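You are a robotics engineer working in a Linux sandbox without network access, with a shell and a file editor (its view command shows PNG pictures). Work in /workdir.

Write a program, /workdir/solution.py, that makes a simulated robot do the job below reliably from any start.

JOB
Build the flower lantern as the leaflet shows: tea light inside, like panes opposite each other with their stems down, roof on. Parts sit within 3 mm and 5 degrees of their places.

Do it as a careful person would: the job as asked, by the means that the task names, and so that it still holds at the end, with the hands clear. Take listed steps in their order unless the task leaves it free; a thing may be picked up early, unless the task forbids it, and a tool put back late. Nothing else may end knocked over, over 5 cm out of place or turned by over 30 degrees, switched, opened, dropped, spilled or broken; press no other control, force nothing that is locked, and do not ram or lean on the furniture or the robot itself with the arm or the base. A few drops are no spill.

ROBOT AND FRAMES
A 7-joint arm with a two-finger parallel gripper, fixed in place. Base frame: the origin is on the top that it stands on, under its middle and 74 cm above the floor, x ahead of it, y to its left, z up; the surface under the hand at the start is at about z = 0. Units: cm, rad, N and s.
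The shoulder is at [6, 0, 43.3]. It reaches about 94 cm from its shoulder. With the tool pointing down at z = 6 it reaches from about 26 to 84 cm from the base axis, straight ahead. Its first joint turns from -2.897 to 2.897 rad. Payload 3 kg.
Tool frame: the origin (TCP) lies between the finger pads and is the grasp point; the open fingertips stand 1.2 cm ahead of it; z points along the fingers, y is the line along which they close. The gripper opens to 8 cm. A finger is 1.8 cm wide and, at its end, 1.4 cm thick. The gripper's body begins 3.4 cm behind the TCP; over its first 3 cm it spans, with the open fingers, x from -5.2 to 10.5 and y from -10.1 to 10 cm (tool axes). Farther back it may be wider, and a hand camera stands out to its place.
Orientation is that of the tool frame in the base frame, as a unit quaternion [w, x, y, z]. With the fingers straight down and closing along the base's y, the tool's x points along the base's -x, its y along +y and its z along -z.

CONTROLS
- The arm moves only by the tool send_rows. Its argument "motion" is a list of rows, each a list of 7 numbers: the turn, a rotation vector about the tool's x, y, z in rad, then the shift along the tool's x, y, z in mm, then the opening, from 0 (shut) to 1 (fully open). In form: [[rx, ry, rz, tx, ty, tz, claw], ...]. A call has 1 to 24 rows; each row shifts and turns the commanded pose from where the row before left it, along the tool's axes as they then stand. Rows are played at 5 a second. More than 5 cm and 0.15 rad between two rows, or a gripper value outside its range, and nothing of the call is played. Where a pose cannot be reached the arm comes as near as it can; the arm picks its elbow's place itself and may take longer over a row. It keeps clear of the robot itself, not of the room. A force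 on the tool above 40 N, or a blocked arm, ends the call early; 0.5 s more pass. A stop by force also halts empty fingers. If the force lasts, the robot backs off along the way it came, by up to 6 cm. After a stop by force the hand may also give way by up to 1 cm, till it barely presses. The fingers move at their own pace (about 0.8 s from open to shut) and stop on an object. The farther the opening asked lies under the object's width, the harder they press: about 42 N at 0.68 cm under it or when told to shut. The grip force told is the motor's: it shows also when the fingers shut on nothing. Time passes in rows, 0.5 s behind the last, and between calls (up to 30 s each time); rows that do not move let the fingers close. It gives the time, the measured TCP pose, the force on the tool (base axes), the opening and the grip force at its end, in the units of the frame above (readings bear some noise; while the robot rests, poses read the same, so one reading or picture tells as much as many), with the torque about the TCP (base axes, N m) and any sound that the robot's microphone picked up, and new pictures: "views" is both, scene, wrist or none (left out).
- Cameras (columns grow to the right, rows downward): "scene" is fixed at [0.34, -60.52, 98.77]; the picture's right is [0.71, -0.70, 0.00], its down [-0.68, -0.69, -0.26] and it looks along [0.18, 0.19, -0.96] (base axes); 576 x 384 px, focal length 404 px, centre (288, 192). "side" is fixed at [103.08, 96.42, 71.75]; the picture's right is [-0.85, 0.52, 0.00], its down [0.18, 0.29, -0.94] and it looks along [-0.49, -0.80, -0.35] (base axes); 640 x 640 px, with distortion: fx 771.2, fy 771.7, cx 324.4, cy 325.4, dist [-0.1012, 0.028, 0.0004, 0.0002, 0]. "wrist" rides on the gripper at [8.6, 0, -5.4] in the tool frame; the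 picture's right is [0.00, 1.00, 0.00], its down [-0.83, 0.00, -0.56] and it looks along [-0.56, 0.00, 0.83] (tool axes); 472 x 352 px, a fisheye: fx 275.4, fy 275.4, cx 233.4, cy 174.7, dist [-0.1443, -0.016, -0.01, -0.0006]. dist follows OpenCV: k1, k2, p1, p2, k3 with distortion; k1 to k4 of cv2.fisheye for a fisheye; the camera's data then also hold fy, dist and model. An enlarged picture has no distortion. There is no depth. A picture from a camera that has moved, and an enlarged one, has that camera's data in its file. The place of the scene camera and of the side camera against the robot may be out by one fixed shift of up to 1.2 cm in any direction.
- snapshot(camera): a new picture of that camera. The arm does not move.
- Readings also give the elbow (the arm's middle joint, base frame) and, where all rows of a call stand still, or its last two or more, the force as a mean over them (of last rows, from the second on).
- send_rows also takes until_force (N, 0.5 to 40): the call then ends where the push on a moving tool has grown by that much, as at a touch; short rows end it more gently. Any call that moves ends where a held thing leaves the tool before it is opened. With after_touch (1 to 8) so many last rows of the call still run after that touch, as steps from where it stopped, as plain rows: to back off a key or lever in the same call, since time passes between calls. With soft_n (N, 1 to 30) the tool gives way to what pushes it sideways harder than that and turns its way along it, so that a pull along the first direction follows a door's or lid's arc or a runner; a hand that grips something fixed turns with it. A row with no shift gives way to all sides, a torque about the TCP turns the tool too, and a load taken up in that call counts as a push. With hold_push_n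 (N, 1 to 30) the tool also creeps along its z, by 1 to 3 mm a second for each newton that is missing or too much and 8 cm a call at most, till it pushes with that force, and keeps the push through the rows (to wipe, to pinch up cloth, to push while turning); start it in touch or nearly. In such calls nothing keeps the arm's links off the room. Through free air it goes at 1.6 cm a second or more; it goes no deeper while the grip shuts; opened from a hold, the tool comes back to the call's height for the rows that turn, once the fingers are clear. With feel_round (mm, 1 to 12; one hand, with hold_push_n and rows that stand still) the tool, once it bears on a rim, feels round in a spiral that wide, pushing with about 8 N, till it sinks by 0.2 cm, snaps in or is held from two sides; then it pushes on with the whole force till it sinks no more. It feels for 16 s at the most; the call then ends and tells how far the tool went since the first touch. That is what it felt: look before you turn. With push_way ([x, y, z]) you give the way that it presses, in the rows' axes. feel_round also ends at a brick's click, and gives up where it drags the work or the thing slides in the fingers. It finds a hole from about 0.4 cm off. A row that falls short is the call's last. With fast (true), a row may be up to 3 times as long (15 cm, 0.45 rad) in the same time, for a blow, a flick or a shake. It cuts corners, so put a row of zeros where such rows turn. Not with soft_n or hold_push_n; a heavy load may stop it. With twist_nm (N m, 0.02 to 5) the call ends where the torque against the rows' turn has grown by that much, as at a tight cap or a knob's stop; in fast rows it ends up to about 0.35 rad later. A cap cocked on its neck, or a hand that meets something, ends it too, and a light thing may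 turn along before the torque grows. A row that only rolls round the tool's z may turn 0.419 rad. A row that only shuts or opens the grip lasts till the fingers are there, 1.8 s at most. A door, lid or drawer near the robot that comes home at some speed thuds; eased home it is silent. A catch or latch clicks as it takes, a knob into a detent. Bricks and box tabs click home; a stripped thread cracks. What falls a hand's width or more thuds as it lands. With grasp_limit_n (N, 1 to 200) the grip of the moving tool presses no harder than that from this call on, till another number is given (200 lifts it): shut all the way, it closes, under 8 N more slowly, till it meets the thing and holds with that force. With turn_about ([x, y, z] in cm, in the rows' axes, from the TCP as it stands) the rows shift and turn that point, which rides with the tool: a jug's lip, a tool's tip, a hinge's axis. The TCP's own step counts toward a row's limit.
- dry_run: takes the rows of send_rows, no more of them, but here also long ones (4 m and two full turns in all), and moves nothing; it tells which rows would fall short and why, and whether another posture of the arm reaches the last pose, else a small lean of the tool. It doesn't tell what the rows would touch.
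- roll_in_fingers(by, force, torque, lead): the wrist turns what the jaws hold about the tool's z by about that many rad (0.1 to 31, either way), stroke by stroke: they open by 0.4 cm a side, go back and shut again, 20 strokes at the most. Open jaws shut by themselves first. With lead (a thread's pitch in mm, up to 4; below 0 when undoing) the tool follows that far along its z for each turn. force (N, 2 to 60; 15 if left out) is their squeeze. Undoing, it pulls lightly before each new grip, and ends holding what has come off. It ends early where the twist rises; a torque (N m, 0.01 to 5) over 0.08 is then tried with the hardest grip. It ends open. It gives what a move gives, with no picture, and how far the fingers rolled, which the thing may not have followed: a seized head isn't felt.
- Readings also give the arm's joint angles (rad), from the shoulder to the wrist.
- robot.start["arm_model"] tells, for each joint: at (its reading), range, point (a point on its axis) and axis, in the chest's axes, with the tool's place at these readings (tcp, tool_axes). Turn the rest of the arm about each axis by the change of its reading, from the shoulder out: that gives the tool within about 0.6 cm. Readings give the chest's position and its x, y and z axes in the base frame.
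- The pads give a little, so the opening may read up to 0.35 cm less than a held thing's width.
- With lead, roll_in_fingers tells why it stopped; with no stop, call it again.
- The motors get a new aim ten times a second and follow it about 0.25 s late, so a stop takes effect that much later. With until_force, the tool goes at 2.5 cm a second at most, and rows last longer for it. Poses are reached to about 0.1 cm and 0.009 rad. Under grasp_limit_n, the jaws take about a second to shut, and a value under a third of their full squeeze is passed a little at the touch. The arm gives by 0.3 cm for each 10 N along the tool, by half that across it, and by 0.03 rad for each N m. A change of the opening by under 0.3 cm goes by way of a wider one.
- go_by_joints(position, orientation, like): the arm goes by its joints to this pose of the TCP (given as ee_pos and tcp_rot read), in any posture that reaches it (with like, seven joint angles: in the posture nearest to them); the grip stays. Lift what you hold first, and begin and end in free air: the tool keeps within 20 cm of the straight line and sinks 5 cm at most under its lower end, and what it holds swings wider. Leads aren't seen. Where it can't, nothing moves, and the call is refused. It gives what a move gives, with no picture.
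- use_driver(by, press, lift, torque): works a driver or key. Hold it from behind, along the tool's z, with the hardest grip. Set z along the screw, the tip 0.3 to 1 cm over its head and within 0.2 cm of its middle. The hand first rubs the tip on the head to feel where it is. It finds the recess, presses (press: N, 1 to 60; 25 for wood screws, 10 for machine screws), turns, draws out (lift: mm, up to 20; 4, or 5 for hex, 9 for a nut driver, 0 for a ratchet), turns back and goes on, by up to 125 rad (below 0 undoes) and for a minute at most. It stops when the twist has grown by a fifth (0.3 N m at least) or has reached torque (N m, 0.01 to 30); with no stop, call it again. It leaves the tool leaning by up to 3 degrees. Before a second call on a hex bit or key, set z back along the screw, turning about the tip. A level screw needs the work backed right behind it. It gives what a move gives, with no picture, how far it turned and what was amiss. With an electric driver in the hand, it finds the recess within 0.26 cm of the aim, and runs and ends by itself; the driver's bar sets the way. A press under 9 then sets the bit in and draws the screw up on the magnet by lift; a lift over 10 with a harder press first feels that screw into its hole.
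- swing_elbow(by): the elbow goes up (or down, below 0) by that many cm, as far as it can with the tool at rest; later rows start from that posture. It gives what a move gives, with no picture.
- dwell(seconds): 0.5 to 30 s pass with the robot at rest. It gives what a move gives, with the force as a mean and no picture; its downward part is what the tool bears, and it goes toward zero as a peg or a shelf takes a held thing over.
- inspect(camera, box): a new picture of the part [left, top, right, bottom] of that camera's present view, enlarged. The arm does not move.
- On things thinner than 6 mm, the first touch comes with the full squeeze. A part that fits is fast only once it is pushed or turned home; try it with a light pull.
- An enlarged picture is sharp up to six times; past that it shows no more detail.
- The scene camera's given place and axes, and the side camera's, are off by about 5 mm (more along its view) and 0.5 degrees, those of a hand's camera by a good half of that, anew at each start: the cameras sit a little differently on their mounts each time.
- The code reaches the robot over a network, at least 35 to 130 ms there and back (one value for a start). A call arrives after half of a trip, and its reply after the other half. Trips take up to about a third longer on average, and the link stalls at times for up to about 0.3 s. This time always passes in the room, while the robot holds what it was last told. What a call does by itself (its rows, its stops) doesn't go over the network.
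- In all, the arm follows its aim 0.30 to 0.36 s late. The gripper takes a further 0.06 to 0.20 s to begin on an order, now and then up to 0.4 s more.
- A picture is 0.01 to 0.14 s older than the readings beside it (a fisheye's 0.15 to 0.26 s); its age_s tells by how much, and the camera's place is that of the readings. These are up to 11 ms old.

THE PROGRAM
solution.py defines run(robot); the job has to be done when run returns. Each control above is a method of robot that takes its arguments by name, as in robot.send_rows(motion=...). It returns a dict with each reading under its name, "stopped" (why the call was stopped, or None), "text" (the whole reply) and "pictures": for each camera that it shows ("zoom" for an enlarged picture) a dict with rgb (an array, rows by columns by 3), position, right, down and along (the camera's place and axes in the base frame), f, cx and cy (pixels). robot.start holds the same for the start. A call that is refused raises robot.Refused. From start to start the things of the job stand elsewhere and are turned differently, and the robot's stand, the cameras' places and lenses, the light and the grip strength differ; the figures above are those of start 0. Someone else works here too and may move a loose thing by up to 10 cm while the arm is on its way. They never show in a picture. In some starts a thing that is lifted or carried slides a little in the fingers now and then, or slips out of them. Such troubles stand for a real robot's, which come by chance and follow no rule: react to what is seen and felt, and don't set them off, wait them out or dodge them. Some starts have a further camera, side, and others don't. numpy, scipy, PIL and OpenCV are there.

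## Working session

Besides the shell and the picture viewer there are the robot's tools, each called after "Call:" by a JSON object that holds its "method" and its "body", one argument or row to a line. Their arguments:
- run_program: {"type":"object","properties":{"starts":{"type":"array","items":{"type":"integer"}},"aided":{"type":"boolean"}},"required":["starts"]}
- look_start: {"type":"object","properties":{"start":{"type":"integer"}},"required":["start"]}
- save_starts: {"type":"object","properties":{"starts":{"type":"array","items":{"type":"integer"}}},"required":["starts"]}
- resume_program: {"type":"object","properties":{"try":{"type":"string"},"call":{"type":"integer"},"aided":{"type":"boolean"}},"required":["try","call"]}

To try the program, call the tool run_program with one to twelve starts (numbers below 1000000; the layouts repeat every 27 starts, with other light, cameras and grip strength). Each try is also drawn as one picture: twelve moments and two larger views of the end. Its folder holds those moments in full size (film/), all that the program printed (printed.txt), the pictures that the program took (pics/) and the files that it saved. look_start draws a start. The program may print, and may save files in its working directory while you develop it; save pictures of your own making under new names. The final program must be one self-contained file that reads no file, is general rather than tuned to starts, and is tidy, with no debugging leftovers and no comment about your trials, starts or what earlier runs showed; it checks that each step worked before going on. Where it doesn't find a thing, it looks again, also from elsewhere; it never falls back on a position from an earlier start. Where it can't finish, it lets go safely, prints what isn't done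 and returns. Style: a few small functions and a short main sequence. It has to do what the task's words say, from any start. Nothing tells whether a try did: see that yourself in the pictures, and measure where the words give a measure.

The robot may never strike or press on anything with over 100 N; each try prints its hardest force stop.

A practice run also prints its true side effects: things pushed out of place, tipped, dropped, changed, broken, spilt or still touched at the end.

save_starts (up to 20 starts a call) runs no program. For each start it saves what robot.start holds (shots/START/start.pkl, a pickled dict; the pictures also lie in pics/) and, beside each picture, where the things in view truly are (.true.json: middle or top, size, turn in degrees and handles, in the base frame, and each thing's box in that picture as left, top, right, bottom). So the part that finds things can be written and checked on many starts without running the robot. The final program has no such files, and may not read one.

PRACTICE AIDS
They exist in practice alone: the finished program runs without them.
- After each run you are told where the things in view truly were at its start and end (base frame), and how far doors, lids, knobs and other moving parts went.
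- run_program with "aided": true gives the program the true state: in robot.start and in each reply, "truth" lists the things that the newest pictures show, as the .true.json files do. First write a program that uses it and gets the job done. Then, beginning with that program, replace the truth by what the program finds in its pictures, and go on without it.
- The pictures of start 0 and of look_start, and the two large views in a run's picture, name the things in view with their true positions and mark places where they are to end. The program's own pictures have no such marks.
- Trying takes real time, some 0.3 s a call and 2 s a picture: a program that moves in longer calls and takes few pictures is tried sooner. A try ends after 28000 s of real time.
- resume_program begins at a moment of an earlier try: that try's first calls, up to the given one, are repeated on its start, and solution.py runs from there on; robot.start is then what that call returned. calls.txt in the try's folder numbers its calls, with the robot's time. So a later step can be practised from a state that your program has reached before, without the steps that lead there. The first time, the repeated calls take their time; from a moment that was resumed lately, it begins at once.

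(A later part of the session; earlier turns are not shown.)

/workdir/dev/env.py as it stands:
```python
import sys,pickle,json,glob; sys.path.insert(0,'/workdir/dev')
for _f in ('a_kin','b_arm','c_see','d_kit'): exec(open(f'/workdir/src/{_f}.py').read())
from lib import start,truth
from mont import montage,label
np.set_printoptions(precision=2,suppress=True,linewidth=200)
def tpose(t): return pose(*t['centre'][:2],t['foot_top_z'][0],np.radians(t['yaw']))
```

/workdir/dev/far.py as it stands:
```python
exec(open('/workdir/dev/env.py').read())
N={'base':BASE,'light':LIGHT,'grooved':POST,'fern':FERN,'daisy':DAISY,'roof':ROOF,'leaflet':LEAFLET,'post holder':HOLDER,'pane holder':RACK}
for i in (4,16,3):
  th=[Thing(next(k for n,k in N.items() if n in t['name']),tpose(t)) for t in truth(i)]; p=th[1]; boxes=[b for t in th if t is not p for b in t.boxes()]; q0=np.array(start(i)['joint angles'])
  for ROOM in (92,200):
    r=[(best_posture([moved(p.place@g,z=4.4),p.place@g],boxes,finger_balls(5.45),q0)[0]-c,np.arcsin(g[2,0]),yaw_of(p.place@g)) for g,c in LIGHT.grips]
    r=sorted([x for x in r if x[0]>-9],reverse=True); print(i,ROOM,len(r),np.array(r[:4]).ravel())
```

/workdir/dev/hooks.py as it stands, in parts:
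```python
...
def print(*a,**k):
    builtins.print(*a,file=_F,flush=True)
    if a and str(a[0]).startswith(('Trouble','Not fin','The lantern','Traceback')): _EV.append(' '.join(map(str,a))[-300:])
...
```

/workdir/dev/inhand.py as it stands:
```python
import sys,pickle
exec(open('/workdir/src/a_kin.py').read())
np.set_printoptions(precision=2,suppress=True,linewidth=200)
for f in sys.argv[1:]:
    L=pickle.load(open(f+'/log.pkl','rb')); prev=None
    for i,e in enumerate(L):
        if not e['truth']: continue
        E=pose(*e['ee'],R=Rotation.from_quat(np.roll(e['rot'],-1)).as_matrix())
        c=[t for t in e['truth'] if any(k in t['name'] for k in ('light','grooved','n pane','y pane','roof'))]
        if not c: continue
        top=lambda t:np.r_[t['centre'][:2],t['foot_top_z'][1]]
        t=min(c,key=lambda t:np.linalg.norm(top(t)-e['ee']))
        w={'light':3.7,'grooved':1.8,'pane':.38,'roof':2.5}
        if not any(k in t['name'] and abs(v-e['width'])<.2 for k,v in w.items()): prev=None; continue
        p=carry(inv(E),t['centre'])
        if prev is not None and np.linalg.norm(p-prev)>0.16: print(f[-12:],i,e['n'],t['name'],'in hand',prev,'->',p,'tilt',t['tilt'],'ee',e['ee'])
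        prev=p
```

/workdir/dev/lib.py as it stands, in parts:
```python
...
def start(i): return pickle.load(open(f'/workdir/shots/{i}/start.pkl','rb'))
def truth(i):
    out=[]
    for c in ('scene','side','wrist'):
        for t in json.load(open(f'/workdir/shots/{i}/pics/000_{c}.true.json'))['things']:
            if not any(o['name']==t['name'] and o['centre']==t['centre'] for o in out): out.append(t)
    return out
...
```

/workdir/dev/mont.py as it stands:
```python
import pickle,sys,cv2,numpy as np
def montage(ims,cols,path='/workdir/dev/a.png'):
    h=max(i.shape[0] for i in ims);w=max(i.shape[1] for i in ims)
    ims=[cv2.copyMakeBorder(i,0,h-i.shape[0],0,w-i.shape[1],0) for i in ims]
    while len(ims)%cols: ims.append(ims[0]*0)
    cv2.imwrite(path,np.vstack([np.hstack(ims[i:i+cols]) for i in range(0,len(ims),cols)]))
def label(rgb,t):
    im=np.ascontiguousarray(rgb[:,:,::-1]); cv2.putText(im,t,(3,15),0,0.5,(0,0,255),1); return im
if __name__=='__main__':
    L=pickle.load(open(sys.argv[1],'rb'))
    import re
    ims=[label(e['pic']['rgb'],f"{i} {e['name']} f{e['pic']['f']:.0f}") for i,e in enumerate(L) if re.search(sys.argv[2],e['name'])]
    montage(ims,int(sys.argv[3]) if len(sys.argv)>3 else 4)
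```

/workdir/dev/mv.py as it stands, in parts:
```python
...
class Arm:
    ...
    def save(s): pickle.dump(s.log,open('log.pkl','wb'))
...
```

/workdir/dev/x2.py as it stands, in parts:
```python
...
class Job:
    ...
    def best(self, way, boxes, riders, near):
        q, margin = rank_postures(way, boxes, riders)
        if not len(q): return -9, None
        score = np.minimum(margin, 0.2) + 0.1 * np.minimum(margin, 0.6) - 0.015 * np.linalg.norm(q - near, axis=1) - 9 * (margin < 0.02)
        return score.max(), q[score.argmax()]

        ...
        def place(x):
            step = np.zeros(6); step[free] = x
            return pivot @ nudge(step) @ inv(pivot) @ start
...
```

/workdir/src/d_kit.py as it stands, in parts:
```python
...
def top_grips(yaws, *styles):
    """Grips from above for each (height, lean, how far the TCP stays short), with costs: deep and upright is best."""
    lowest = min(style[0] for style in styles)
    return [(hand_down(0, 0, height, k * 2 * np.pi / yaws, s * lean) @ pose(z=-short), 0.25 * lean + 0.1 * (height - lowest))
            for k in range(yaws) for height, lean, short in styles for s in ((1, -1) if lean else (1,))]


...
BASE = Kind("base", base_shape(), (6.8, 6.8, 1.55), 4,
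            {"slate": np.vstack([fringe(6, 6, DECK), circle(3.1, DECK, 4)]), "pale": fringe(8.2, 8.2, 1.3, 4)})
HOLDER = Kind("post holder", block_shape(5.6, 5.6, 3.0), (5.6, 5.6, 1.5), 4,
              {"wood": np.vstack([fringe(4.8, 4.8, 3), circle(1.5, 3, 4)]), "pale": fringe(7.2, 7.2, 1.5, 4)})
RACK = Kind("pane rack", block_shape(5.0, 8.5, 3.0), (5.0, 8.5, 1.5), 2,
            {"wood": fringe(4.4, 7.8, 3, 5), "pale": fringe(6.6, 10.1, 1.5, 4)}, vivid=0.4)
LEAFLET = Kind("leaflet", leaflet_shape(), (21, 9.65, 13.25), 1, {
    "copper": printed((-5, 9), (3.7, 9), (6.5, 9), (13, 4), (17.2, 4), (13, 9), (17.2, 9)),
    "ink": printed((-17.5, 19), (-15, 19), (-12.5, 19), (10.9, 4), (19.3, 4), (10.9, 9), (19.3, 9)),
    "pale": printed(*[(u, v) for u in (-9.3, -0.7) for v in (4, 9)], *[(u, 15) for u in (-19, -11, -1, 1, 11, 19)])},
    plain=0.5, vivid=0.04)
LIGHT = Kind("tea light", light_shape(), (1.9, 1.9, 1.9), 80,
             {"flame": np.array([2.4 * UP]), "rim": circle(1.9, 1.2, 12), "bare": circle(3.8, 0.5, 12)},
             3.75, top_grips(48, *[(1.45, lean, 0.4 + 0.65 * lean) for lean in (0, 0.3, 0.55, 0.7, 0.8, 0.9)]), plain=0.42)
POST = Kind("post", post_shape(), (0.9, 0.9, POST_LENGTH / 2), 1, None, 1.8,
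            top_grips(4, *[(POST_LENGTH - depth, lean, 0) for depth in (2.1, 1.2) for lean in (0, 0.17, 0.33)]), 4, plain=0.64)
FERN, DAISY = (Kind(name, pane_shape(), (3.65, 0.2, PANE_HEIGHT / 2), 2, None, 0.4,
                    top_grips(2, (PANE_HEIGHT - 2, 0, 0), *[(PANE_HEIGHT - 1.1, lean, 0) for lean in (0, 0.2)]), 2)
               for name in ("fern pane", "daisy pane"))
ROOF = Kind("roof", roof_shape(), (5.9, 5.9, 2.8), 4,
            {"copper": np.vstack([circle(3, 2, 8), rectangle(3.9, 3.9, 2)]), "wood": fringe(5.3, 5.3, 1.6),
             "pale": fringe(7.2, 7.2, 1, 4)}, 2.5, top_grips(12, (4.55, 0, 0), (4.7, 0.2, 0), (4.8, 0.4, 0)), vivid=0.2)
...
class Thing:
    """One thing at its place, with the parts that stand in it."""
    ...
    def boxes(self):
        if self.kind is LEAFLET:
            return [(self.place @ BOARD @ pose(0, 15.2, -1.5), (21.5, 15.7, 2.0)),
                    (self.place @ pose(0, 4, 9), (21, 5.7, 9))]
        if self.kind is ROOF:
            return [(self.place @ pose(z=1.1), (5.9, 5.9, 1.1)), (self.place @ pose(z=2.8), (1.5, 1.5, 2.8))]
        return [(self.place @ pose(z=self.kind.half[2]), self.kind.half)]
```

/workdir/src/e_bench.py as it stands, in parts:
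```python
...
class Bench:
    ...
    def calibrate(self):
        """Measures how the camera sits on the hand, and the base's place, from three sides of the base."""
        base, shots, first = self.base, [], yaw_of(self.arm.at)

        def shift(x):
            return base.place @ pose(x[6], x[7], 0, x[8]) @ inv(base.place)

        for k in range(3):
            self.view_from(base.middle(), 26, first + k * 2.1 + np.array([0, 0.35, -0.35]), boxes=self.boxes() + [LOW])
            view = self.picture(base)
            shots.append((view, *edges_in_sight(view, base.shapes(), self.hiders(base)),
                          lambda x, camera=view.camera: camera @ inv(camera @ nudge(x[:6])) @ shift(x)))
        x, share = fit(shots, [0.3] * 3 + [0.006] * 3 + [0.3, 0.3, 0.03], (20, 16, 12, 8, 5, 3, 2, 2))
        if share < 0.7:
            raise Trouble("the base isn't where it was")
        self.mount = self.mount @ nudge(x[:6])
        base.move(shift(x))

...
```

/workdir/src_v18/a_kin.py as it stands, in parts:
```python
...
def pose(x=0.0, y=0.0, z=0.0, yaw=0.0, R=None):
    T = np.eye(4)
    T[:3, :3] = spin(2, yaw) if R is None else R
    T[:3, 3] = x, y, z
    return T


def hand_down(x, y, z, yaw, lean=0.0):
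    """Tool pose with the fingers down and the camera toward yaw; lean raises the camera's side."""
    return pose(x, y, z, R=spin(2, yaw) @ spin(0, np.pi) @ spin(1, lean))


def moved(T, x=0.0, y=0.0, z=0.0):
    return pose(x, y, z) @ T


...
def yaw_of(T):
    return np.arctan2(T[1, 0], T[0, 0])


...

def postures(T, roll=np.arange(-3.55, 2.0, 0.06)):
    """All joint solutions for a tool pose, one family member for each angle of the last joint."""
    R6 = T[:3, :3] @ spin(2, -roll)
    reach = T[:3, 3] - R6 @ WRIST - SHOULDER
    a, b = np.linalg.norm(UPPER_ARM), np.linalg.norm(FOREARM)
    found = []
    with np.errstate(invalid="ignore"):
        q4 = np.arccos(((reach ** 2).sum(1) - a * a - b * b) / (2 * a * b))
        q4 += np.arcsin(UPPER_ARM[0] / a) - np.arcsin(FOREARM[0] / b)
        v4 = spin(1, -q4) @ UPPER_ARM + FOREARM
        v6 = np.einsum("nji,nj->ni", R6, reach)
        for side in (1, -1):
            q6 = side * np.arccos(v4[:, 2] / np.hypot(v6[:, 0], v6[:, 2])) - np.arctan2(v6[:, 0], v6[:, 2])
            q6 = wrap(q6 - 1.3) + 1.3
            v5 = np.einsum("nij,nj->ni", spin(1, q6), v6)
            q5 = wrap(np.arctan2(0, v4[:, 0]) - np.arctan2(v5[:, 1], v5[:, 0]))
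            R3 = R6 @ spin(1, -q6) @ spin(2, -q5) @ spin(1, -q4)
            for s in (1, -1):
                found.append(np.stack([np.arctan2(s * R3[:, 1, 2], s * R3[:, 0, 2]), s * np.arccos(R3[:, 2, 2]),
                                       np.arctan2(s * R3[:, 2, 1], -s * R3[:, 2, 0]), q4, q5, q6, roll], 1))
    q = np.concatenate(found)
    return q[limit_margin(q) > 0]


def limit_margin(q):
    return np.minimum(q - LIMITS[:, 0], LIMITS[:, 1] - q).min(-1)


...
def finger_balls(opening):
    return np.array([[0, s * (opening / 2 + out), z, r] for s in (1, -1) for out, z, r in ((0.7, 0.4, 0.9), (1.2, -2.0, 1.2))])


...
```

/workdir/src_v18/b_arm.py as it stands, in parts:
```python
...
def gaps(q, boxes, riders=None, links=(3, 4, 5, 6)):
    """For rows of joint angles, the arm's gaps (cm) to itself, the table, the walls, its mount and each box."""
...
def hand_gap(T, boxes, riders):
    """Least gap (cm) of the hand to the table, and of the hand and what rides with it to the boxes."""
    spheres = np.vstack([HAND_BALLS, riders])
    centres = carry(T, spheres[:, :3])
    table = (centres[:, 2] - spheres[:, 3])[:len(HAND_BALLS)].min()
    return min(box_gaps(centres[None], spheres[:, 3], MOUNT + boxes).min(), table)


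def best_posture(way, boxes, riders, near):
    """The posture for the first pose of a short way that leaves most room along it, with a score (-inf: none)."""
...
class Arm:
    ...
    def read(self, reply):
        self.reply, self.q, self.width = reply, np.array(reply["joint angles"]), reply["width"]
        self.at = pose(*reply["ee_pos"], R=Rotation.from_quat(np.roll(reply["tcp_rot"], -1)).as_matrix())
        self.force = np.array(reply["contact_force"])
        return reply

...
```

```bash
cd /workdir && sed -i 's/(20, 16, 12, 8, 5, 3, 2, 2))/(36, 30, 24, 18, 12, 8, 5, 3, 2, 2))/' src/e_bench.py && python3 dev/far.py; grep -n "Trouble\|PLAN_GRIP tea\|tea light ok" runs/018_start3001/log.txt runs/018_start25004/log.txt | cut -c1-200; python3 - <<'E'
exec(open('/workdir/dev/env.py').read())
for i in range(27):
    t=[t for t in truth(i) if 'light' in t['name']][0]
    print(i,np.round(t['centre'],1),round(np.hypot(*t['centre'][:2]),1),end=' | ')
print()
for t in truth(4): print(t['name'],np.round(t['centre'],1),t['yaw'])
E
```

```text
4 92 5 [-0.48  0.7   0.06 -0.49  0.8   0.06 -0.49  0.9   0.06 -0.5   0.9   0.19]
4 200 5 [-0.11  0.7   0.06 -0.17  0.8   0.06 -0.18  0.8   0.19 -0.19  0.9   0.19]
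16 92 94 [ 0.14 -0.3   2.99  0.14 -0.3   2.86  0.13 -0.3   2.73  0.13 -0.3   2.6 ]
16 200 94 [ 0.22 -0.3  -2.77  0.22 -0.3  -2.9   0.22 -0.3  -2.64  0.22 -0.3  -3.03]
3 92 136 [ 0.31  0.    3.13  0.31  0.    3.    0.31  0.    2.87  0.29  0.   -3.02]
3 200 136 [ 0.32  0.   -1.84  0.32  0.   -1.71  0.32  0.   -1.58  0.31  0.    3.13]
runs/018_start3001/log.txt:20:LOC confirm tea light ok 0.75 pic [0] f275 [ 82.  -33.9   2. ] d [-0.5   0.57  0.09] [0.   0.   0.16] ERR [-1.3   0.67  0.09] yaw 1.2 tilt 0
runs/018_start3001/log.txt:22:LOC confirm tea light ok 0.76 pic [4] f878 [ 82.2 -34.2   2.2] d [ 0.17 -0.27  0.21] [0. 0. 0.] ERR [-1.09  0.44  0.3 ] yaw 1.2 tilt 0
runs/018_start3001/log.txt:64:LOC confirm tea light ok 0.75 pic [12] f275 [ 83.5 -34.6   1.9] d [ 1.21 -0.59  0.  ] [ 0.    0.   -0.12] ERR [0.2  0.05 0.  ] yaw -1.2 tilt 0
runs/018_start3001/log.txt:66:LOC confirm tea light ok 0.84 pic [16] f651 [ 83.5 -34.7   2. ] d [ 0.   -0.13  0.09] [ 0.  0. -0.] ERR [ 0.21 -0.08  0.1 ] yaw -1.2 tilt 0
runs/018_start3001/log.txt:140:Trouble: the tea light can't be gripped so that it can be set in
runs/018_start3001/log.txt:154:LOC confirm tea light ok 0.70 pic [31] f275 [ 83.6 -34.6   1.9] d [0.06 0.04 0.03] [ 0.    0.   -0.16] ERR [ 0.26 -0.04  0.03] yaw -1.4 tilt 0
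runs/018_start3001/log.txt:156:LOC confirm tea light ok 0.86 pic [35] f643 [ 83.6 -34.7   2. ] d [ 0.04 -0.02  0.09] [ 0.  0. -0.] ERR [ 0.3  -0.06  0.12] yaw -1.4 tilt 0
runs/018_start3001/log.txt:232:Trouble: the tea light can't be gripped so that it can be set in
runs/018_start3001/log.txt:246:LOC confirm tea light ok 0.64 pic [50] f275 [ 83.4 -34.6   1.9] d [-0.25  0.03  0.04] [ 0.    0.   -0.16] ERR [ 0.05 -0.    0.04] yaw -1.5 tilt 0
runs/018_start3001/log.txt:248:LOC confirm tea light ok 0.86 pic [54] f575 [ 83.4 -34.6   2.1] d [0.09 0.01 0.13] [ 0.  0. -0.] ERR [ 0.15 -0.02  0.16] yaw -1.5 tilt 0
runs/018_start3001/log.txt:335:PLAN_GRIP tea light h 2.1 lean 0.80 q [-0.63  1.46  0.41  0.9   0.65  0.25  1.73]
runs/018_start3001/log.txt:342:LOC pick tea light ok 0.99 pic [71] f398 [ 83.3 -34.5   1.9] d [-0.15  0.04 -0.  ] [-0. -0. -0.] ERR [ 0.01  0.05 -0.  ] yaw -1.5 tilt 0
runs/018_start3001/log.txt:347:LOC see_held tea light ok 0.87 pic [72] f254 [ 83.3 -34.6   6.3] d [-0.    0.01 -0.  ] [0. 0. 0.] ERR [-0.06 -0.02 -0.13] yaw -1.5 tilt 0
runs/018_start3001/log.txt:352:LOC see_held tea light ok 0.81 pic [73] f254 [ 42.6 -29.6   8.2] d [0.   0.01 0.01] [0. 0. 0.] ERR [-0.08  0.    0.01] yaw -2.1 tilt 0
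runs/018_start3001/log.txt:359:LOC at_home tea light ok 1.00 pic [75] f426 [ 42.5 -29.5   4.8] d [0.08 0.03 0.26] [-0.     0.001 -0.   ] ERR [-0.1  -0.01  0.26] yaw -1.8 tilt 0
runs/018_start25004/log.txt:35:LOC confirm tea light ok 0.54 pic [3] f275 [25.2 10.9  1.9] d [1.21 2.41 0.01] [ 0.    0.   -0.12] ERR [-3.09 75.21  0.01] yaw 1.1 tilt 0
runs/018_start25004/log.txt:46:LOC confirm tea light ok 0.74 pic [4] f275 [ 28.4 -64.5   1.9] d [-0.11 -0.02 -0.01] [ 0.    0.   -0.04] ERR [ 0.09 -0.22 -0.01] yaw 1.2 tilt 0
runs/018_start25004/log.txt:48:LOC confirm tea light ok 0.87 pic [5] f1236 [ 28.4 -64.6   1.8] d [ 0.02 -0.04 -0.07] [0. 0. 0.] ERR [ 0.1  -0.26 -0.08] yaw 1.2 tilt 0
runs/018_start25004/log.txt:86:LOC confirm tea light ok 0.57 pic [13] f275 [ 28.5 -64.4   2. ] d [0.06 0.14 0.1 ] [0.   0.   0.16] ERR [ 0.17 -0.13  0.1 ] yaw 1.4 tilt 0
runs/018_start25004/log.txt:88:LOC confirm tea light ok 0.80 pic [16] f900 [ 28.4 -64.5   2.1] d [-0.06 -0.06  0.05] [0. 0. 0.] ERR [ 0.12 -0.2   0.16] yaw 1.4 tilt 0
runs/018_start25004/log.txt:128:PLAN_GRIP tea light h 1.9 lean 0.00 q [-1.2   0.99 -0.04  1.55  0.06  0.6   1.49]
runs/018_start25004/log.txt:135:LOC pick tea light ok 0.89 pic [24] f403 [ 28.2 -64.4   1.9] d [-0.18  0.15 -0.  ] [-0. -0. -0.] ERR [-0.07 -0.07 -0.  ] yaw 1.4 tilt 0
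runs/018_start25004/log.txt:140:LOC see_held tea light ok 0.73 pic [25] f245 [ 28.1 -64.3   6.3] d [-0.07 -0.02  0.05] [-0.    -0.001  0.   ] ERR [-0.18 -0.03 -0.  ] yaw 1.4 tilt 0
runs/018_start25004/log.txt:145:LOC see_held tea light ok 0.79 pic [26] f245 [ 24.7 -38.7   8.2] d [-0.05 -0.02  0.03] [-0.002  0.005  0.   ] ERR [-0.1   0.04 -0.01] yaw 1.7 tilt 0
runs/018_start25004/log.txt:153:LOC at_home tea light ok 0.88 pic [28] f431 [ 24.6 -38.5   4.5] d [ 0.02 -0.03 -0.  ] [-0. -0. -0.] ERR [-0.05 -0.04 -0.  ] yaw 1.8 tilt 0
0 [ 33.1 -41.4   1.9] 53.0 | 1 [ 40.4 -20.4   1.9] 45.3 | 2 [ 28.3 -64.3   1.9] 70.3 | 3 [77.1 15.5  1.9] 78.6 | 4 [ 83.3 -34.6   1.9] 90.2 | 5 [51.8 26.4  1.9] 58.1 | 6 [ 68.5 -30.    1.9] 74.8 | 7 [68.  -2.2  1.9] 68.0 | 8 [50.7 -7.8  1.9] 51.3 | 9 [36.8 -6.   1.9] 37.3 | 10 [ 27.9 -27.6   1.9] 39.2 | 11 [ 59.6 -14.3   1.9] 61.3 | 12 [ 12.9 -54.9   1.9] 56.4 | 13 [47.4  8.7  1.9] 48.2 | 14 [ 20.9 -80.6   1.9] 83.3 | 15 [ 52.4 -19.    1.9] 55.7 | 16 [ 80.1 -27.1   1.9] 84.6 | 17 [ 41.9 -16.2   1.9] 44.9 | 18 [ 1.  72.3  1.9] 72.3 | 19 [72.4 31.6  1.9] 79.0 | 20 [ 85.1 -15.5   1.9] 86.5 | 21 [ 61.5 -34.3   1.9] 70.4 | 22 [ 52.5 -40.3   1.9] 66.2 | 23 [ 42.5 -32.3   1.9] 53.4 | 24 [ 52.2 -28.4   1.9] 59.4 | 25 [ 23.2 -75.3   1.9] 78.8 | 26 [ 44.8 -12.2   1.9] 46.4 | 
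slate lantern base [ 42.6 -29.6   1.6] -67.0
battery tea light [ 83.3 -34.6   1.9] -19.0
grooved post [ 21.9 -22.1   7.2] -6.0
grooved post [ 22.6 -16.2   7.2] 84.0
grooved post [ 27.9 -22.8   7.2] 84.0
grooved post [ 28.5 -16.8   7.2] 174.0
fern pane [ 66.1 -23.8   6.1] -8.0
daisy pane [ 66.7 -19.4   6.1] -8.0
fern pane [ 67.3 -15.    6.1] -8.0
daisy pane [ 68.  -10.7   6.1] -8.0
lantern roof [  9.4 -24.3   2.8] 4.0
post holder [ 25.2 -19.5   1.5] -6.0
```

```bash
cd /workdir && cat > dev/far2.py <<'E'
exec(open('/workdir/dev/env.py').read())
N={'base':BASE,'light':LIGHT,'grooved':POST,'fern':FERN,'daisy':DAISY,'roof':ROOF,'leaflet':LEAFLET,'post holder':HOLDER,'pane holder':RACK}
i=4
th=[Thing(next(k for n,k in N.items() if n in t['name']),tpose(t)) for t in truth(i)]; p=th[1]; boxes=[b for t in th if t is not p for b in t.boxes()]; q0=np.array(start(i)['joint angles'])
names=['self','table','wall','m1','m2','m3']+[t.kind.name for t in th if t is not p for b in t.boxes()]
x,y=p.place[:2,3]; print('bearing',np.arctan2(y,x-6))
for lean in (0.4,0.55,0.7,0.8,0.9,1.0):
  for yaw in np.arange(-1.2,0.7,0.13):
    T=hand_down(x,y,1.45,yaw,lean)@pose(z=-(0.4+0.65*lean))
    out=[]
    for W in (moved(T,z=4.4),T):
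        q=postures(W)
        if not len(q): out.append('   unreachable        '); continue
        g=gaps(q,boxes,links=(3,4,5)); m=np.minimum(limit_margin(q),g.min(1)/12); k=m.argmax()
        out.append(f"lim {limit_margin(q)[k]:.2f} gap {g[k].min():5.1f} {names[g[k].argmin()][:5]:5}")
    if 'unre' not in out[1]: print(f"{lean:.2f} {yaw:5.2f} hand {hand_gap(T,boxes,finger_balls(5.45)):5.1f} |",*out)
E
python3 dev/far2.py; sed -n 335,348p runs/018_start3001/log.txt | cut -c1-200
```

```text
bearing -0.4208618968953455
0.55 -0.55 hand   2.9 | lim 0.27 gap   3.2 daisy lim 0.02 gap  -1.4 daisy
0.55 -0.42 hand   2.9 | lim 0.30 gap   3.4 fern  lim 0.03 gap  -0.8 fern 
0.55 -0.29 hand   2.9 | lim 0.30 gap   3.6 fern  lim 0.03 gap  -0.3 fern 
0.70 -0.94 hand   2.0 | lim 0.28 gap   1.2 fern  lim 0.03 gap  -3.3 daisy
0.70 -0.81 hand   2.0 | lim 0.08 gap   0.7 fern  lim 0.10 gap  -3.2 fern 
0.70 -0.68 hand   2.0 | lim 0.24 gap   0.6 fern  lim 0.11 gap  -3.7 fern 
0.70 -0.55 hand   2.0 | lim 0.09 gap   1.0 daisy lim 0.11 gap  -3.7 fern 
0.70 -0.42 hand   2.0 | lim 0.09 gap   0.8 fern  lim 0.05 gap  -3.5 fern 
0.70 -0.29 hand   2.0 | lim 0.21 gap   1.2 fern  lim 0.09 gap  -2.8 fern 
0.70 -0.16 hand   2.0 | lim 0.15 gap   1.6 fern  lim 0.05 gap  -2.3 fern 
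0.70 -0.03 hand   2.0 | lim 0.22 gap   4.6 fern  lim 0.01 gap  -0.2 fern 
0.70  0.10 hand   2.0 | lim 0.28 gap   4.8 wall  lim 0.01 gap   1.1 fern 
0.80 -0.94 hand   1.4 | lim 0.30 gap   0.3 fern  lim 0.07 gap  -3.4 fern 
0.80 -0.81 hand   1.4 | lim 0.30 gap   0.4 fern  lim 0.07 gap  -3.8 fern 
0.80 -0.68 hand   1.4 | lim 0.20 gap   0.8 fern  lim 0.07 gap  -2.7 fern 
0.80 -0.55 hand   1.4 | lim 0.19 gap   1.1 fern  lim 0.01 gap  -2.3 fern 
0.80 -0.42 hand   1.4 | lim 0.17 gap   0.5 fern  lim 0.01 gap  -3.7 fern 
0.80 -0.29 hand   1.4 | lim 0.10 gap   2.4 daisy lim 0.04 gap  -3.9 fern 
0.80 -0.16 hand   1.4 | lim 0.28 gap   3.3 fern  lim 0.06 gap  -1.9 fern 
0.80 -0.03 hand   1.4 | lim 0.30 gap   4.1 fern  lim 0.06 gap  -0.6 fern 
0.80  0.10 hand   1.4 | lim 0.30 gap   5.3 fern  lim 0.08 gap   0.5 fern 
0.90 -1.07 hand   0.8 | lim 0.28 gap   0.2 fern  lim 0.02 gap  -3.3 daisy
0.90 -0.94 hand   0.8 | lim 0.29 gap   0.2 fern  lim 0.04 gap  -4.3 fern 
0.90 -0.81 hand   0.8 | lim 0.29 gap   1.4 fern  lim 0.08 gap  -2.4 fern 
0.90 -0.68 hand   0.8 | lim 0.23 gap   1.8 fern  lim 0.04 gap  -1.2 fern 
0.90 -0.55 hand   0.8 | lim 0.20 gap   1.9 fern  lim 0.00 gap  -2.5 fern 
0.90 -0.42 hand   0.8 | lim 0.17 gap   2.4 fern  lim 0.00 gap  -4.4 fern 
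0.90 -0.16 hand   0.8 | lim 0.25 gap   4.0 fern  lim 0.04 gap  -2.0 fern 
0.90 -0.03 hand   0.8 | lim 0.27 gap   4.5 fern  lim 0.04 gap  -0.6 fern 
0.90  0.10 hand   0.8 | lim 0.30 gap   5.4 fern  lim 0.07 gap   0.8 fern 
0.90  0.23 hand   0.8 | lim 0.28 gap   5.7 wall  lim 0.01 gap   2.1 fern 
1.00 -1.07 hand   0.1 | lim 0.27 gap  -0.2 fern  lim 0.01 gap  -3.4 fern 
1.00 -0.94 hand   0.1 | lim 0.28 gap   0.6 fern  lim 0.09 gap  -3.8 fern 
1.00 -0.81 hand   0.1 | lim 0.24 gap   0.7 fern  lim 0.04 gap  -2.3 daisy
1.00 -0.68 hand   0.1 | lim 0.27 gap   0.1 fern  lim 0.01 gap  -2.5 fern 
1.00 -0.16 hand   0.1 | lim 0.27 gap   4.2 fern  lim 0.00 gap  -1.2 fern 
1.00 -0.03 hand   0.1 | lim 0.30 gap   5.1 fern  lim 0.07 gap  -0.0 fern 
1.00  0.10 hand   0.1 | lim 0.29 gap   5.4 fern  lim 0.08 gap   1.2 fern 
1.00  0.23 hand   0.1 | lim 0.24 gap   6.1 fern  lim 0.02 gap   2.4 fern 
PLAN_GRIP tea light h 2.1 lean 0.80 q [-0.63  1.46  0.41  0.9   0.65  0.25  1.73]
   159 send 183.8 [68.42, -21.52, 26.63] F [-0.1 -0.1  0.1] T [0.01, 0.03, 0.03] w 5.4 0.1  
   160 go_b 187.3 [67.54, -35.72, 30.09] F [0.  0.6 0.2] T [0.02, 0.01, 0.04] w 5.4 0.0 q [-0.61  0.51  0.06  1.81  0.42  0.52 -1.23] dq 0.01  
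   161 go_b 189.6 [57.1, -53.08, 33.58] F [-0.9 -0.4  0.3] T [0.0, -0.01, 0.02] w 5.4 0.1 q [-0.83  0.49  0.07  1.84  0.86  0.21 -0.23] dq 0.01  
   162 go_b 191.9 [36.75, -64.48, 34.43] F [ 0.7 -0.3  0.1] T [0.02, -0.01, 0.02] w 5.4 0.0 q [-1.06  0.47  0.09  1.88  1.3  -0.12  0.79] dq 0.02  
   163 go_b 194.5 [82.81, -34.66, 6.48] F [ 0.3 -0.7 -0.1] T [0.01, -0.01, 0.03] w 5.4 0.1 q [-0.63  1.46  0.39  0.9   0.66  0.25  1.73] dq 0.01  
   164 send 195.6 [82.79, -34.7, 6.48] F [0.  0.2 0.2] T [-0.01, 0.02, 0.01] w 5.4 0.1  
LOC pick tea light ok 0.99 pic [71] f398 [ 83.3 -34.5   1.9] d [-0.15  0.04 -0.  ] [-0. -0. -0.] ERR [ 0.01  0.05 -0.  ] yaw -1.5 tilt 0
   166 send 196.9 [82.67, -34.68, 5.75] F [-0.6 -0.3  0.4] T [-0.02, 0.0, 0.02] w 5.4 0.0  
   167 send 199.4 [82.55, -34.65, 2.1] F [-0.9 -0.3  0.4] T [-0.02, 0.05, 0.01] w 5.4 0.0  
   168 send 201.6 [82.56, -34.66, 2.12] F [0.1 0.  0.2] T [-0.01, 0.01, 0.0] w 3.6 30.4  
   169 send 203.9 [82.59, -34.74, 6.49] F [-0.2 -1.2  0. ] T [0.02, 0.03, -0.02] w 3.6 30.8  
LOC see_held tea light ok 0.87 pic [72] f254 [ 83.3 -34.6   6.3] d [-0.    0.01 -0.  ] [0. 0. 0.] ERR [-0.06 -0.02 -0.13] yaw -1.5 tilt 0
   171 go_b 207.2 [65.38, -46.61, 8.41] F [ 0.5 -0.2 -0.9] T [-0.02, 0.02, 0.02] w 3.6 30.9 q [-0.95  1.13  0.3   1.32  0.48  0.6   1.21] dq 0.03  
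```

```bash
cd /workdir && python3 - <<'E'
import re
s=open('src/a_kin.py').read()
s=s.replace('''def postures(T, roll=np.arange(-3.55, 2.0, 0.06)):
    """All joint solutions for a tool pose, one family member for each angle of the last joint."""
    R6''','''def postures(T, step=0.06):
    """The joint solutions for a tool pose, in steps of the last joint's angle; in finer steps where they are few."""
    roll = np.arange(-3.55, 2.0, step)
    R6''')
s=s.replace('''    return q[limit_margin(q) > 0]
''','''    q = q[limit_margin(q) > 0]
    return q if len(q) >= 30 or step < 0.02 else postures(T, step / 5)
''')
open('src/a_kin.py','w').write(s)
E
cat > dev/far.py <<'E'
exec(open('/workdir/dev/env.py').read())
import time
N={'base':BASE,'light':LIGHT,'grooved':POST,'fern':FERN,'daisy':DAISY,'roof':ROOF,'leaflet':LEAFLET,'post holder':HOLDER,'pane holder':RACK}
for i in (4,20):
  for d in (0,0.2,0.4,0.6,0.8):
    th=[Thing(next(k for n,k in N.items() if n in t['name']),tpose(t)) for t in truth(i)]; p=th[1]; boxes=[b for t in th if t is not p for b in t.boxes()]; q0=np.array(start(i)['joint angles'])
    p.place=moved(p.place,d*0.92,-d*0.39); t0=time.time()
    r=[(best_posture([moved(p.place@g,z=4.4),p.place@g],boxes,finger_balls(5.45),q0)[0]-c,np.arcsin(g[2,0]),yaw_of(p.place@g),np.hypot(*g[:2,3])) for g,c in LIGHT.grips]
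    r=sorted([x for x in r if x[0]>-9],reverse=True); print(i,d,len(r),np.array(r[:4]).ravel(),round(time.time()-t0,1))
E
python3 dev/far.py
```

```text
4 0 5 [-0.47  0.7   0.06  0.55 -0.49  0.8   0.06  0.66 -0.49  0.9   0.06  0.77 -0.5   0.8   0.19  0.66] 1.3
4 0.2 0 [] 1.3
4 0.4 0 [] 1.3
4 0.6 0 [] 1.2
4 0.8 0 [] 1.1
20 0 93 [ 0.06 -0.3   2.78  0.18  0.06 -0.3   2.91  0.18  0.06 -0.3   3.05  0.18  0.06 -0.3  -3.11  0.18] 2.0
20 0.2 91 [ 0.06 -0.3   2.78  0.18  0.06 -0.3   2.91  0.18  0.05 -0.3   3.05  0.18  0.05 -0.3  -3.11  0.18] 2.0
20 0.4 88 [ 0.05 -0.3   2.78  0.18  0.05 -0.3   2.91  0.18  0.05 -0.3   3.05  0.18  0.04 -0.3  -3.11  0.18] 1.9
20 0.6 85 [ 0.04 -0.3   2.78  0.18  0.04 -0.3   2.91  0.18  0.04 -0.3   3.05  0.18  0.03 -0.3  -3.11  0.18] 1.8
20 0.8 82 [ 0.03 -0.3   2.78  0.18  0.03 -0.3   2.91  0.18  0.03 -0.3   3.05  0.18  0.02 -0.3  -3.11  0.18] 1.8
```

```bash
cd /workdir && python3 - <<'E'
s=open('src/d_kit.py').read()
s=s.replace('''    """Grips from above for each (height, lean, how far the TCP stays short), with costs: deep and upright is best."""
    lowest = min(style[0] for style in styles)
    return [(hand_down(0, 0, height, k * 2 * np.pi / yaws, s * lean) @ pose(z=-short), 0.25 * lean + 0.1 * (height - lowest))
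            for k in range(yaws) for height, lean, short in styles for s in ((1, -1) if lean else (1,))]
''','''    """Grips from above for each (height, lean, how far the TCP stays short), with costs: deep and upright is best."""
    return [(hand_down(0, 0, height, k * 2 * np.pi / yaws, s * lean) @ pose(z=-short),
             0.25 * lean + 0.1 * height + 0.1 * short ** 2)
            for k in range(yaws) for height, lean, short in styles for s in ((1, -1) if lean else (1,))]
''')
s=s.replace('''             3.75, top_grips(48, *[(1.45, lean, 0.4 + 0.65 * lean) for lean in (0, 0.3, 0.55, 0.7, 0.8, 0.9)]), plain=0.42)''',
'''             3.75, top_grips(48, *[(1.45, lean, 0.4 + 0.65 * lean) for lean in (0, 0.3, 0.55, 0.7, 0.8, 0.9)],
                             *[(0.85, lean, 1.0 + 0.65 * lean) for lean in (0.7, 0.8, 0.9)]), plain=0.42)''')
open('src/d_kit.py','w').write(s)
E
python3 dev/far.py
```

```text
4 0 11 [-0.68  0.7   0.06  0.55 -0.72  0.8   0.06  0.66 -0.72  0.8   0.19  0.66 -0.74  0.9   0.06  0.77] 2.4
4 0.2 5 [-0.76  0.7   0.06  0.94 -0.8   0.8   0.19  1.09 -0.81  0.8   0.06  1.09 -0.83  0.9   0.06  1.24] 2.3
4 0.4 2 [-0.85  0.9   0.06  1.24 -0.88  0.9   0.19  1.24] 2.2
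4 0.6 0 [] 2.0
4 0.8 0 [] 2.0
20 0 144 [-0.12 -0.3   2.78  0.18 -0.12 -0.3   2.91  0.18 -0.12 -0.3   3.05  0.18 -0.12 -0.3  -3.11  0.18] 3.1
20 0.2 142 [-0.12 -0.3   2.78  0.18 -0.13 -0.3   2.91  0.18 -0.13 -0.3   3.05  0.18 -0.13 -0.3  -3.11  0.18] 3.0
20 0.4 138 [-0.13 -0.3   2.78  0.18 -0.13 -0.3   2.91  0.18 -0.14 -0.3   3.05  0.18 -0.14 -0.3  -3.11  0.18] 3.0
20 0.6 133 [-0.14 -0.3   2.78  0.18 -0.14 -0.3   2.91  0.18 -0.14 -0.3   3.05  0.18 -0.15 -0.3  -3.11  0.18] 2.8
20 0.8 130 [-0.15 -0.3   2.78  0.18 -0.15 -0.3   2.91  0.18 -0.15 -0.3   3.05  0.18 -0.16 -0.3  -3.11  0.18] 2.9
```

```bash
cd /workdir && grep -l "slipped\|left the tool\|leaves the tool" runs/*/log.txt runs/*/printed.txt 2>/dev/null; grep -h "Trouble" runs/*/printed.txt | sort | uniq -c | sort -rn; for f in $(grep -l "slipped" runs/*/log.txt); do echo == $f; grep -n -B6 -A2 "slipped" $f | cut -c1-210; done
```

```text
runs/012_start5/log.txt
runs/014_start10/log.txt
runs/015_start20/log.txt
runs/012_start5/printed.txt
runs/015_start20/printed.txt
     11 Trouble: the tea light isn't where it was
      7 Trouble: no fern pane is to be seen
      6 Trouble: the roof isn't where it was
      5 Trouble: the pane rack isn't where it was
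      5 Trouble: the daisy pane doesn't go in
      4 Trouble: the arm was stopped on its way
      2 Trouble: the tea light can't be gripped so that it can be set in
      2 Trouble: the post holder isn't where it was
      2 Trouble: the fingers don't get round the tea light
      2 Trouble: the base isn't where it was
      1 Trouble: the tea light doesn't go in
      1 Trouble: the roof has slipped out
      1 Trouble: the post has slipped out
      1 Trouble: the daisy pane isn't seen in its seat
      1 <run_path>.Trouble: the arm finds no way there
      1     raise Trouble("the arm finds no way there")
== runs/012_start5/log.txt
371-   317 send 474.9 [6.35, 32.34, 8.94] F [ 0.1  0.1 -0.1] T [-0.01, -0.04, 0.01] w 4.17 0.0  
372-LOC pick roof ok 0.79 pic [79] f258 [ 6.4 32.5  2.8] d [ 0.15 -0.01 -0.  ] [ 0.     0.    -0.001] ERR [-0.02  0.06 -0.  ] yaw 0.5 tilt 0
373-   319 send 476.2 [6.36, 32.52, 8.19] F [ 0.  -0.3 -0.8] T [0.0, -0.02, -0.02] w 4.17 0.1  
374-   320 send 478.8 [6.22, 32.55, 4.66] F [-0.8 -0.6  0.1] T [-0.02, 0.01, 0.01] w 4.17 0.0  
375-   321 send 480.5 [6.2, 32.55, 4.68] F [-0.1  0.   0.6] T [0.08, -0.32, 0.07] w 2.5 36.5  
376-   322 send 483.4 [6.37, 32.48, 9.02] F [0.2 0.2 0.1] T [-0.01, 0.0, 0.0] w 0.01 28.5 stopped in row 8: the held thing left the tool; the commande 
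377:Trouble: the roof has slipped out
378-   323 dwel 484.9 [6.37, 32.48, 9.02] F [-0.   0.1  0. ] T [0.0, 0.0, -0.01] w 0.01 29.2  
379-   324 send 486.4 [6.37, 32.62, 13.51] F [ 0.   1.  -0.1] T [-0.02, 0.02, -0.02] w 0.01 29.0  
== runs/015_start20/log.txt
346-   163 send 218.1 [29.14, -23.95, 15.62] F [ 0.1 -0.3  0.1] T [-0.06, -0.02, -0.03] w 3.51 0.1  {'stops so far': '2, the hardest at 40 N'}
347-LOC pick post ok 0.82 pic [57] f553 [ 29.1 -23.9   7.1] d [0.04 0.04 0.  ] [-0.001  0.     0.002] ERR [-0.03  0.03 -0.05] yaw -0.2 tilt 0
348-   165 send 219.5 [29.09, -23.98, 14.94] F [ 0.3 -0.1  0.4] T [0.03, 0.04, 0.04] w 3.51 0.1  {'stops so far': '2, the hardest at 40 N'}
349-   166 send 222.0 [29.08, -23.89, 11.2] F [-0.8 -0.1 -0.3] T [0.03, 0.0, 0.01] w 3.51 0.0  {'stops so far': '2, the hardest at 40 N'}
350-   167 send 223.6 [29.08, -23.88, 11.2] F [0.  0.  0.1] T [-0.01, 0.0, -0.03] w 1.79 26.2  {'stops so far': '2, the hardest at 40 N'}
351-   168 send 226.2 [29.12, -23.9, 15.59] F [ 0.6 -0.7 -0.1] T [-0.02, 0.0, -0.03] w 0.02 18.9 stopped in row 8: the held thing left the tool; the commande {'stops so far': '2, the hardest at 40 N'}
352:Trouble: the post has slipped out
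353-   169 dwel 227.3 [29.12, -23.91, 15.58] F [ 0.2 -0.1  0.1] T [0.02, -0.01, -0.02] w 0.02 18.8  {'stops so far': '2, the hardest at 40 N'}
354-   170 send 229.1 [29.17, -23.94, 19.94] F [ 0.5 -0.2  0.2] T [0.0, -0.01, 0.03] w 0.02 19.0  {'stops so far': '2, the hardest at 40 N'}
```

```bash
cd /workdir && grep -n -B8 -A6 "left the tool" runs/014_start10/log.txt | cut -c1-230; python3 dev/inhand.py runs/018_* | tail -30; cat runs/016_start8025/printed.txt; tail -5 runs/016_start8025/calls.txt; grep -n -i "stop" runs/016_start8025/calls.txt | head
```

```text
386-   304 send 439.8 [26.3, 11.59, 4.55] F [-0.1  0.2  0.6] T [0.19, 0.05, -0.09] w 2.52 21.2  
387-   305 send 442.1 [26.33, 11.54, 9.07] F [ 0.8 -0.1 -2.9] T [-0.01, 0.01, -0.01] w 2.52 20.9  
388-LOC see_held roof ok 0.84 pic [70] f226 [26.2 11.5  7.2] d [-0.15 -0.01 -0.08] [-0.001  0.001  0.002] ERR [-0.2   0.01 -0.06] yaw 0.3 tilt 0
389-   307 go_b 445.4 [32.84, 11.74, 21.26] F [-0.3  0.7 -1.3] T [0.03, -0.01, -0.02] w 2.52 21.5 q [ 1.48  0.08 -0.73  2.73  2.47 -0.24  1.03] dq 0.04  
390-   308 go_by_joints REFUSED it found no way there; nothing moved [26.3 11.6 22. ] from [ 1.48  0.08 -0.73  2.73  2.47 -0.24  1.03] to [ 2.24 -0.3  -1.5   2.77  2.45 -0.49  1.01]
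391-   309 go_b 446.9 [30.87, 12.15, 23.35] F [ 0.2 -0.9 -2.2] T [-0.01, 0.01, -0.01] w 2.52 20.9 q [ 1.85 -0.11 -1.11  2.75  2.45 -0.36  1.03] dq 0.01  
392-   310 go_b 448.4 [26.33, 11.54, 22.01] F [-0.4 -0.3 -2.2] T [0.0, -0.02, -0.02] w 2.52 21.5 q [ 2.24 -0.32 -1.51  2.77  2.43 -0.5   1.03] dq 0.02  
393-   311 go_b 450.9 [32.87, 1.25, 26.25] F [-0.2 -0.4  0. ] T [0.02, -0.03, -0.03] w 0.01 15.4 q [ 1.27 -0.22 -0.96  2.72  2.52 -0.51  0.9 ] dq 0.00  {'heard': 'thud'}
394:   312 go_b 451.8 [32.88, 1.24, 26.26] F [ 0.5  0.6 -0.7] T [0.02, -0.01, 0.03] w 0.01 15.1 q [ 1.27 -0.22 -0.96  2.72  2.52 -0.51  0.9 ] dq 0.96 the held thing left the tool; the commanded pose is now the  
395-Trouble: the arm was stopped on its way
396-   313 dwel 452.8 [32.88, 1.25, 26.25] F [-0.3 -0.2 -0.1] T [0.02, -0.02, 0.0] w 0.01 15.2  
397-   314 send 454.4 [32.79, 1.08, 29.98] F [-0.6  0.1  0.3] T [-0.01, 0.01, -0.01] w 0.01 15.2  {'out of reach, approached as far as the arm can': 'row 3 (row 3: joint 5, 6 at its end (1 is at the shoulder); short by 0.8 cm and 
398-   315 go_b 456.8 [46.51, -25.69, 39.44] F [-0.3  0.4  0.9] T [0.01, 0.0, 0.02] w 0.01 15.2 q [-0.35 -0.3  -0.16  2.63  1.76  0.26  0.8 ] dq 0.01  
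399-   316 go_b 459.1 [27.75, -33.32, 40.32] F [ 1.  -0.2 -0.7] T [0.02, 0.02, 0.0] w 0.01 15.6 q [-1.16 -0.39 -0.06  2.59  0.66  1.09  1.14] dq 0.03  
400-   317 dwel 460.2 [27.81, -33.32, 40.33] F [-0.1 -0.1  0. ] T [0.03, 0.02, -0.03] w 0.01 15.3  
8_start26012 18 53 battery tea light in hand [ 0.11  0.01 -0.13] -> [0.06 0.08 0.08] tilt 0 ee [42.96, -5.51, 8.08]
8_start26012 65 297 lantern roof in hand [0.18 0.02 1.69] -> [0.03 0.02 1.91] tilt 0 ee [42.91, -5.74, 21.01]
18_start3001 73 175 battery tea light in hand [ 0.51 -0.05  0.65] -> [0.36 0.04 0.69] tilt 0 ee [42.85, -30.33, 8.42]
Trouble: the arm was stopped on its way
The lantern is built.
336 494.4 s send_rows
337 495.7 s send_rows
338 497.8 s send_rows
339 497.8 s inspect
340 499.4 s send_rows
```

```bash
cd /workdir && ls runs/016_start8025 runs/016_start8025/film; ls runs/016_start8025/pics | wc -l; awk '{printf "%s:%s ", $1, substr($4,1,4)}' runs/016_start8025/calls.txt | fold -w 220; grep -n "stopped on its way" -B3 runs/0*/log.txt | grep go_b | cut -c1-260
```

```text
runs/016_start8025:
calls.txt
film
film.png
pics
printed.txt
solution.py

runs/016_start8025/film:
00_0s.png
01_23s.png
02_48s.png
03_81s.png
04_106s.png
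05_132s.png
06_164s.png
07_205s.png
08_256s.png
09_337s.png
10_419s.png
11_499s.png
170
1:dwel 2:send 3:go_b 4:dwel 5:snap 6:insp 7:insp 8:insp 9:go_b 10:dwel 11:snap 12:go_b 13:dwel 14:snap 15:insp 16:insp 17:insp 18:go_b 19:dwel 20:snap 21:insp 22:go_b 23:go_b 24:dwel 25:snap 26:insp 27:insp 28:insp 29:go
_b 30:go_b 31:dwel 32:snap 33:go_b 34:go_b 35:dwel 36:snap 37:insp 38:go_b 39:go_b 40:dwel 41:insp 42:go_b 43:go_b 44:go_b 45:go_b 46:dwel 47:insp 48:go_b 49:go_b 50:dwel 51:insp 52:go_b 53:go_b 54:go_b 55:dwel 56:insp 5
7:go_b 58:dwel 59:insp 60:send 61:go_b 62:send 63:insp 64:send 65:send 66:send 67:send 68:insp 69:go_b 70:go_b 71:dwel 72:insp 73:insp 74:send 75:send 76:send 77:send 78:send 79:insp 80:send 81:go_b 82:go_b 83:go_b 84:go
_b 85:send 86:insp 87:send 88:send 89:send 90:send 91:insp 92:go_b 93:go_b 94:go_b 95:go_b 96:go_b 97:dwel 98:insp 99:insp 100:send 101:send 102:send 103:send 104:send 105:send 106:send 107:send 108:insp 109:send 110:go_
b 111:go_b 112:go_b 113:go_b 114:send 115:insp 116:send 117:send 118:send 119:send 120:insp 121:go_b 122:go_b 123:go_b 124:go_b 125:go_b 126:dwel 127:insp 128:insp 129:send 130:send 131:send 132:send 133:send 134:send 13
5:send 136:send 137:insp 138:send 139:go_b 140:go_b 141:go_b 142:go_b 143:go_b 144:send 145:insp 146:send 147:send 148:send 149:send 150:insp 151:go_b 152:go_b 153:go_b 154:dwel 155:insp 156:insp 157:send 158:send 159:se
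nd 160:send 161:send 162:send 163:send 164:send 165:insp 166:send 167:go_b 168:go_b 169:go_b 170:go_b 171:send 172:insp 173:send 174:send 175:send 176:send 177:insp 178:go_b 179:go_b 180:go_b 181:go_b 182:go_b 183:go_b 1
84:dwel 185:insp 186:insp 187:send 188:send 189:send 190:send 191:send 192:insp 193:send 194:go_b 195:go_b 196:send 197:insp 198:send 199:send 200:send 201:send 202:insp 203:go_b 204:go_b 205:go_b 206:dwel 207:insp 208:i
nsp 209:send 210:send 211:send 212:send 213:send 214:send 215:insp 216:send 217:go_b 218:go_b 219:send 220:insp 221:send 222:send 223:send 224:send 225:insp 226:go_b 227:go_b 228:dwel 229:insp 230:insp 231:send 232:send 
233:send 234:send 235:send 236:send 237:send 238:send 239:send 240:insp 241:go_b 242:go_b 243:dwel 244:insp 245:send 246:go_b 247:go_b 248:send 249:insp 250:send 251:send 252:send 253:send 254:insp 255:go_b 256:go_b 257:
dwel 258:insp 259:insp 260:send 261:send 262:send 263:send 264:send 265:send 266:insp 267:send 268:go_b 269:go_b 270:send 271:insp 272:send 273:send 274:send 275:send 276:insp 277:go_b 278:go_b 279:go_b 280:dwel 281:insp
 282:insp 283:send 284:send 285:send 286:send 287:send 288:send 289:send 290:insp 291:send 292:go_b 293:go_b 294:go_b 295:send 296:insp 297:send 298:send 299:send 300:send 301:insp 302:go_b 303:dwel 304:send 305:go_b 306
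:dwel 307:snap 308:insp 309:insp 310:insp 311:go_b 312:dwel 313:snap 314:insp 315:send 316:go_b 317:go_b 318:send 319:insp 320:send 321:send 322:send 323:send 324:insp 325:go_b 326:go_b 327:go_b 328:dwel 329:insp 330:ins
p 331:send 332:send 333:send 334:send 335:send 336:send 337:send 338:send 339:insp 340:send runs/014_start10/log.txt-392-   310 go_b 448.4 [26.33, 11.54, 22.01] F [-0.4 -0.3 -2.2] T [0.0, -0.02, -0.02] w 2.52 21.5 q [ 2.24 -0.32 -1.51  2.77  2.43 -0.5   1.03] dq 0.02  
runs/014_start10/log.txt-393-   311 go_b 450.9 [32.87, 1.25, 26.25] F [-0.2 -0.4  0. ] T [0.02, -0.03, -0.03] w 0.01 15.4 q [ 1.27 -0.22 -0.96  2.72  2.52 -0.51  0.9 ] dq 0.00  {'heard': 'thud'}
runs/014_start10/log.txt-394-   312 go_b 451.8 [32.88, 1.24, 26.26] F [ 0.5  0.6 -0.7] T [0.02, -0.01, 0.03] w 0.01 15.1 q [ 1.27 -0.22 -0.96  2.72  2.52 -0.51  0.9 ] dq 0.96 the held thing left the tool; the commanded pose is now the  
runs/015_start20/log.txt-221-   96 go_b 131.0 [86.69, -8.79, 7.98] F [-0.5 -0.2  0.5] T [0.03, 0.01, 0.01] w 5.41 0.0 q [-0.05  1.29 -0.09  0.98 -0.04  0.61 -2.73] dq 0.06 the force on the tool passed its limit at 40 N (the readings {'stops so far': '1, the ha
runs/015_start20/log.txt-269-   116 go_b 154.4 [86.51, -8.89, 7.95] F [-0.2 -0.1 -0.1] T [0.04, 0.0, 0.01] w 5.41 0.0 q [-0.04  1.28 -0.11  1.01  0.04  0.59 -2.88] dq 0.06 the force on the tool passed its limit at 40 N (the readings {'stops so far': '2, the ha
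```

```bash
cd /workdir && sed -n 295,325p runs/016_start8025/calls.txt | tr '\n' ';'; ls runs/016_start8025/pics | tail -32 | tr '\n' ' '; python3 - <<'E'
import glob,sys
sys.path.insert(0,'dev')
from PIL import Image
fs=sorted(glob.glob('runs/016_start8025/pics/*.png'))[-13:-4]
print(fs)
W=Image.new('RGB',(1290,960))
for i,f in enumerate(fs):
    im=Image.open(f).convert('RGB'); im.thumbnail((428,318)); W.paste(im,((i%3)*430,(i//3)*320))
W.save('pics/a1.png')
E
```

```text
295 440.0 s send_rows;296 440.1 s inspect;297 441.4 s send_rows;298 443.9 s send_rows;299 445.6 s send_rows;300 447.9 s send_rows;301 448.0 s inspect;302 450.8 s go_by_joints;303 451.9 s dwell;304 453.3 s send_rows;305 455.4 s go_by_joints;306 456.4 s dwell;307 456.5 s snapshot;308 456.8 s inspect;309 457.0 s inspect;310 457.2 s inspect;311 459.7 s go_by_joints;312 460.7 s dwell;313 460.8 s snapshot;314 461.2 s inspect;315 463.7 s send_rows;316 466.0 s go_by_joints;317 468.1 s go_by_joints;318 469.2 s send_rows;319 469.3 s inspect;320 470.6 s send_rows;321 473.1 s send_rows;322 474.6 s send_rows;323 476.9 s send_rows;324 476.9 s inspect;325 479.7 s go_by_joints;325_zoom.json 325_zoom.png 326_zoom.json 326_zoom.png 335_zoom.json 335_zoom.png 341_zoom.json 341_zoom.png 347_zoom.json 347_zoom.png 353_wrist.json 353_wrist.png 354_zoom.json 354_zoom.png 355_zoom.json 355_zoom.png 356_zoom.json 356_zoom.png 359_wrist.json 359_wrist.png 360_zoom.json 360_zoom.png 366_zoom.json 366_zoom.png 371_zoom.json 371_zoom.png 376_zoom.json 376_zoom.png 377_zoom.json 377_zoom.png 387_zoom.json 387_zoom.png ['runs/016_start8025/pics/341_zoom.png', 'runs/016_start8025/pics/347_zoom.png', 'runs/016_start8025/pics/353_wrist.png', 'runs/016_start8025/pics/354_zoom.png', 'runs/016_start8025/pics/355_zoom.png', 'runs/016_start8025/pics/356_zoom.png',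 'runs/016_start8025/pics/359_wrist.png', 'runs/016_start8025/pics/360_zoom.png', 'runs/016_start8025/pics/366_zoom.png']
```

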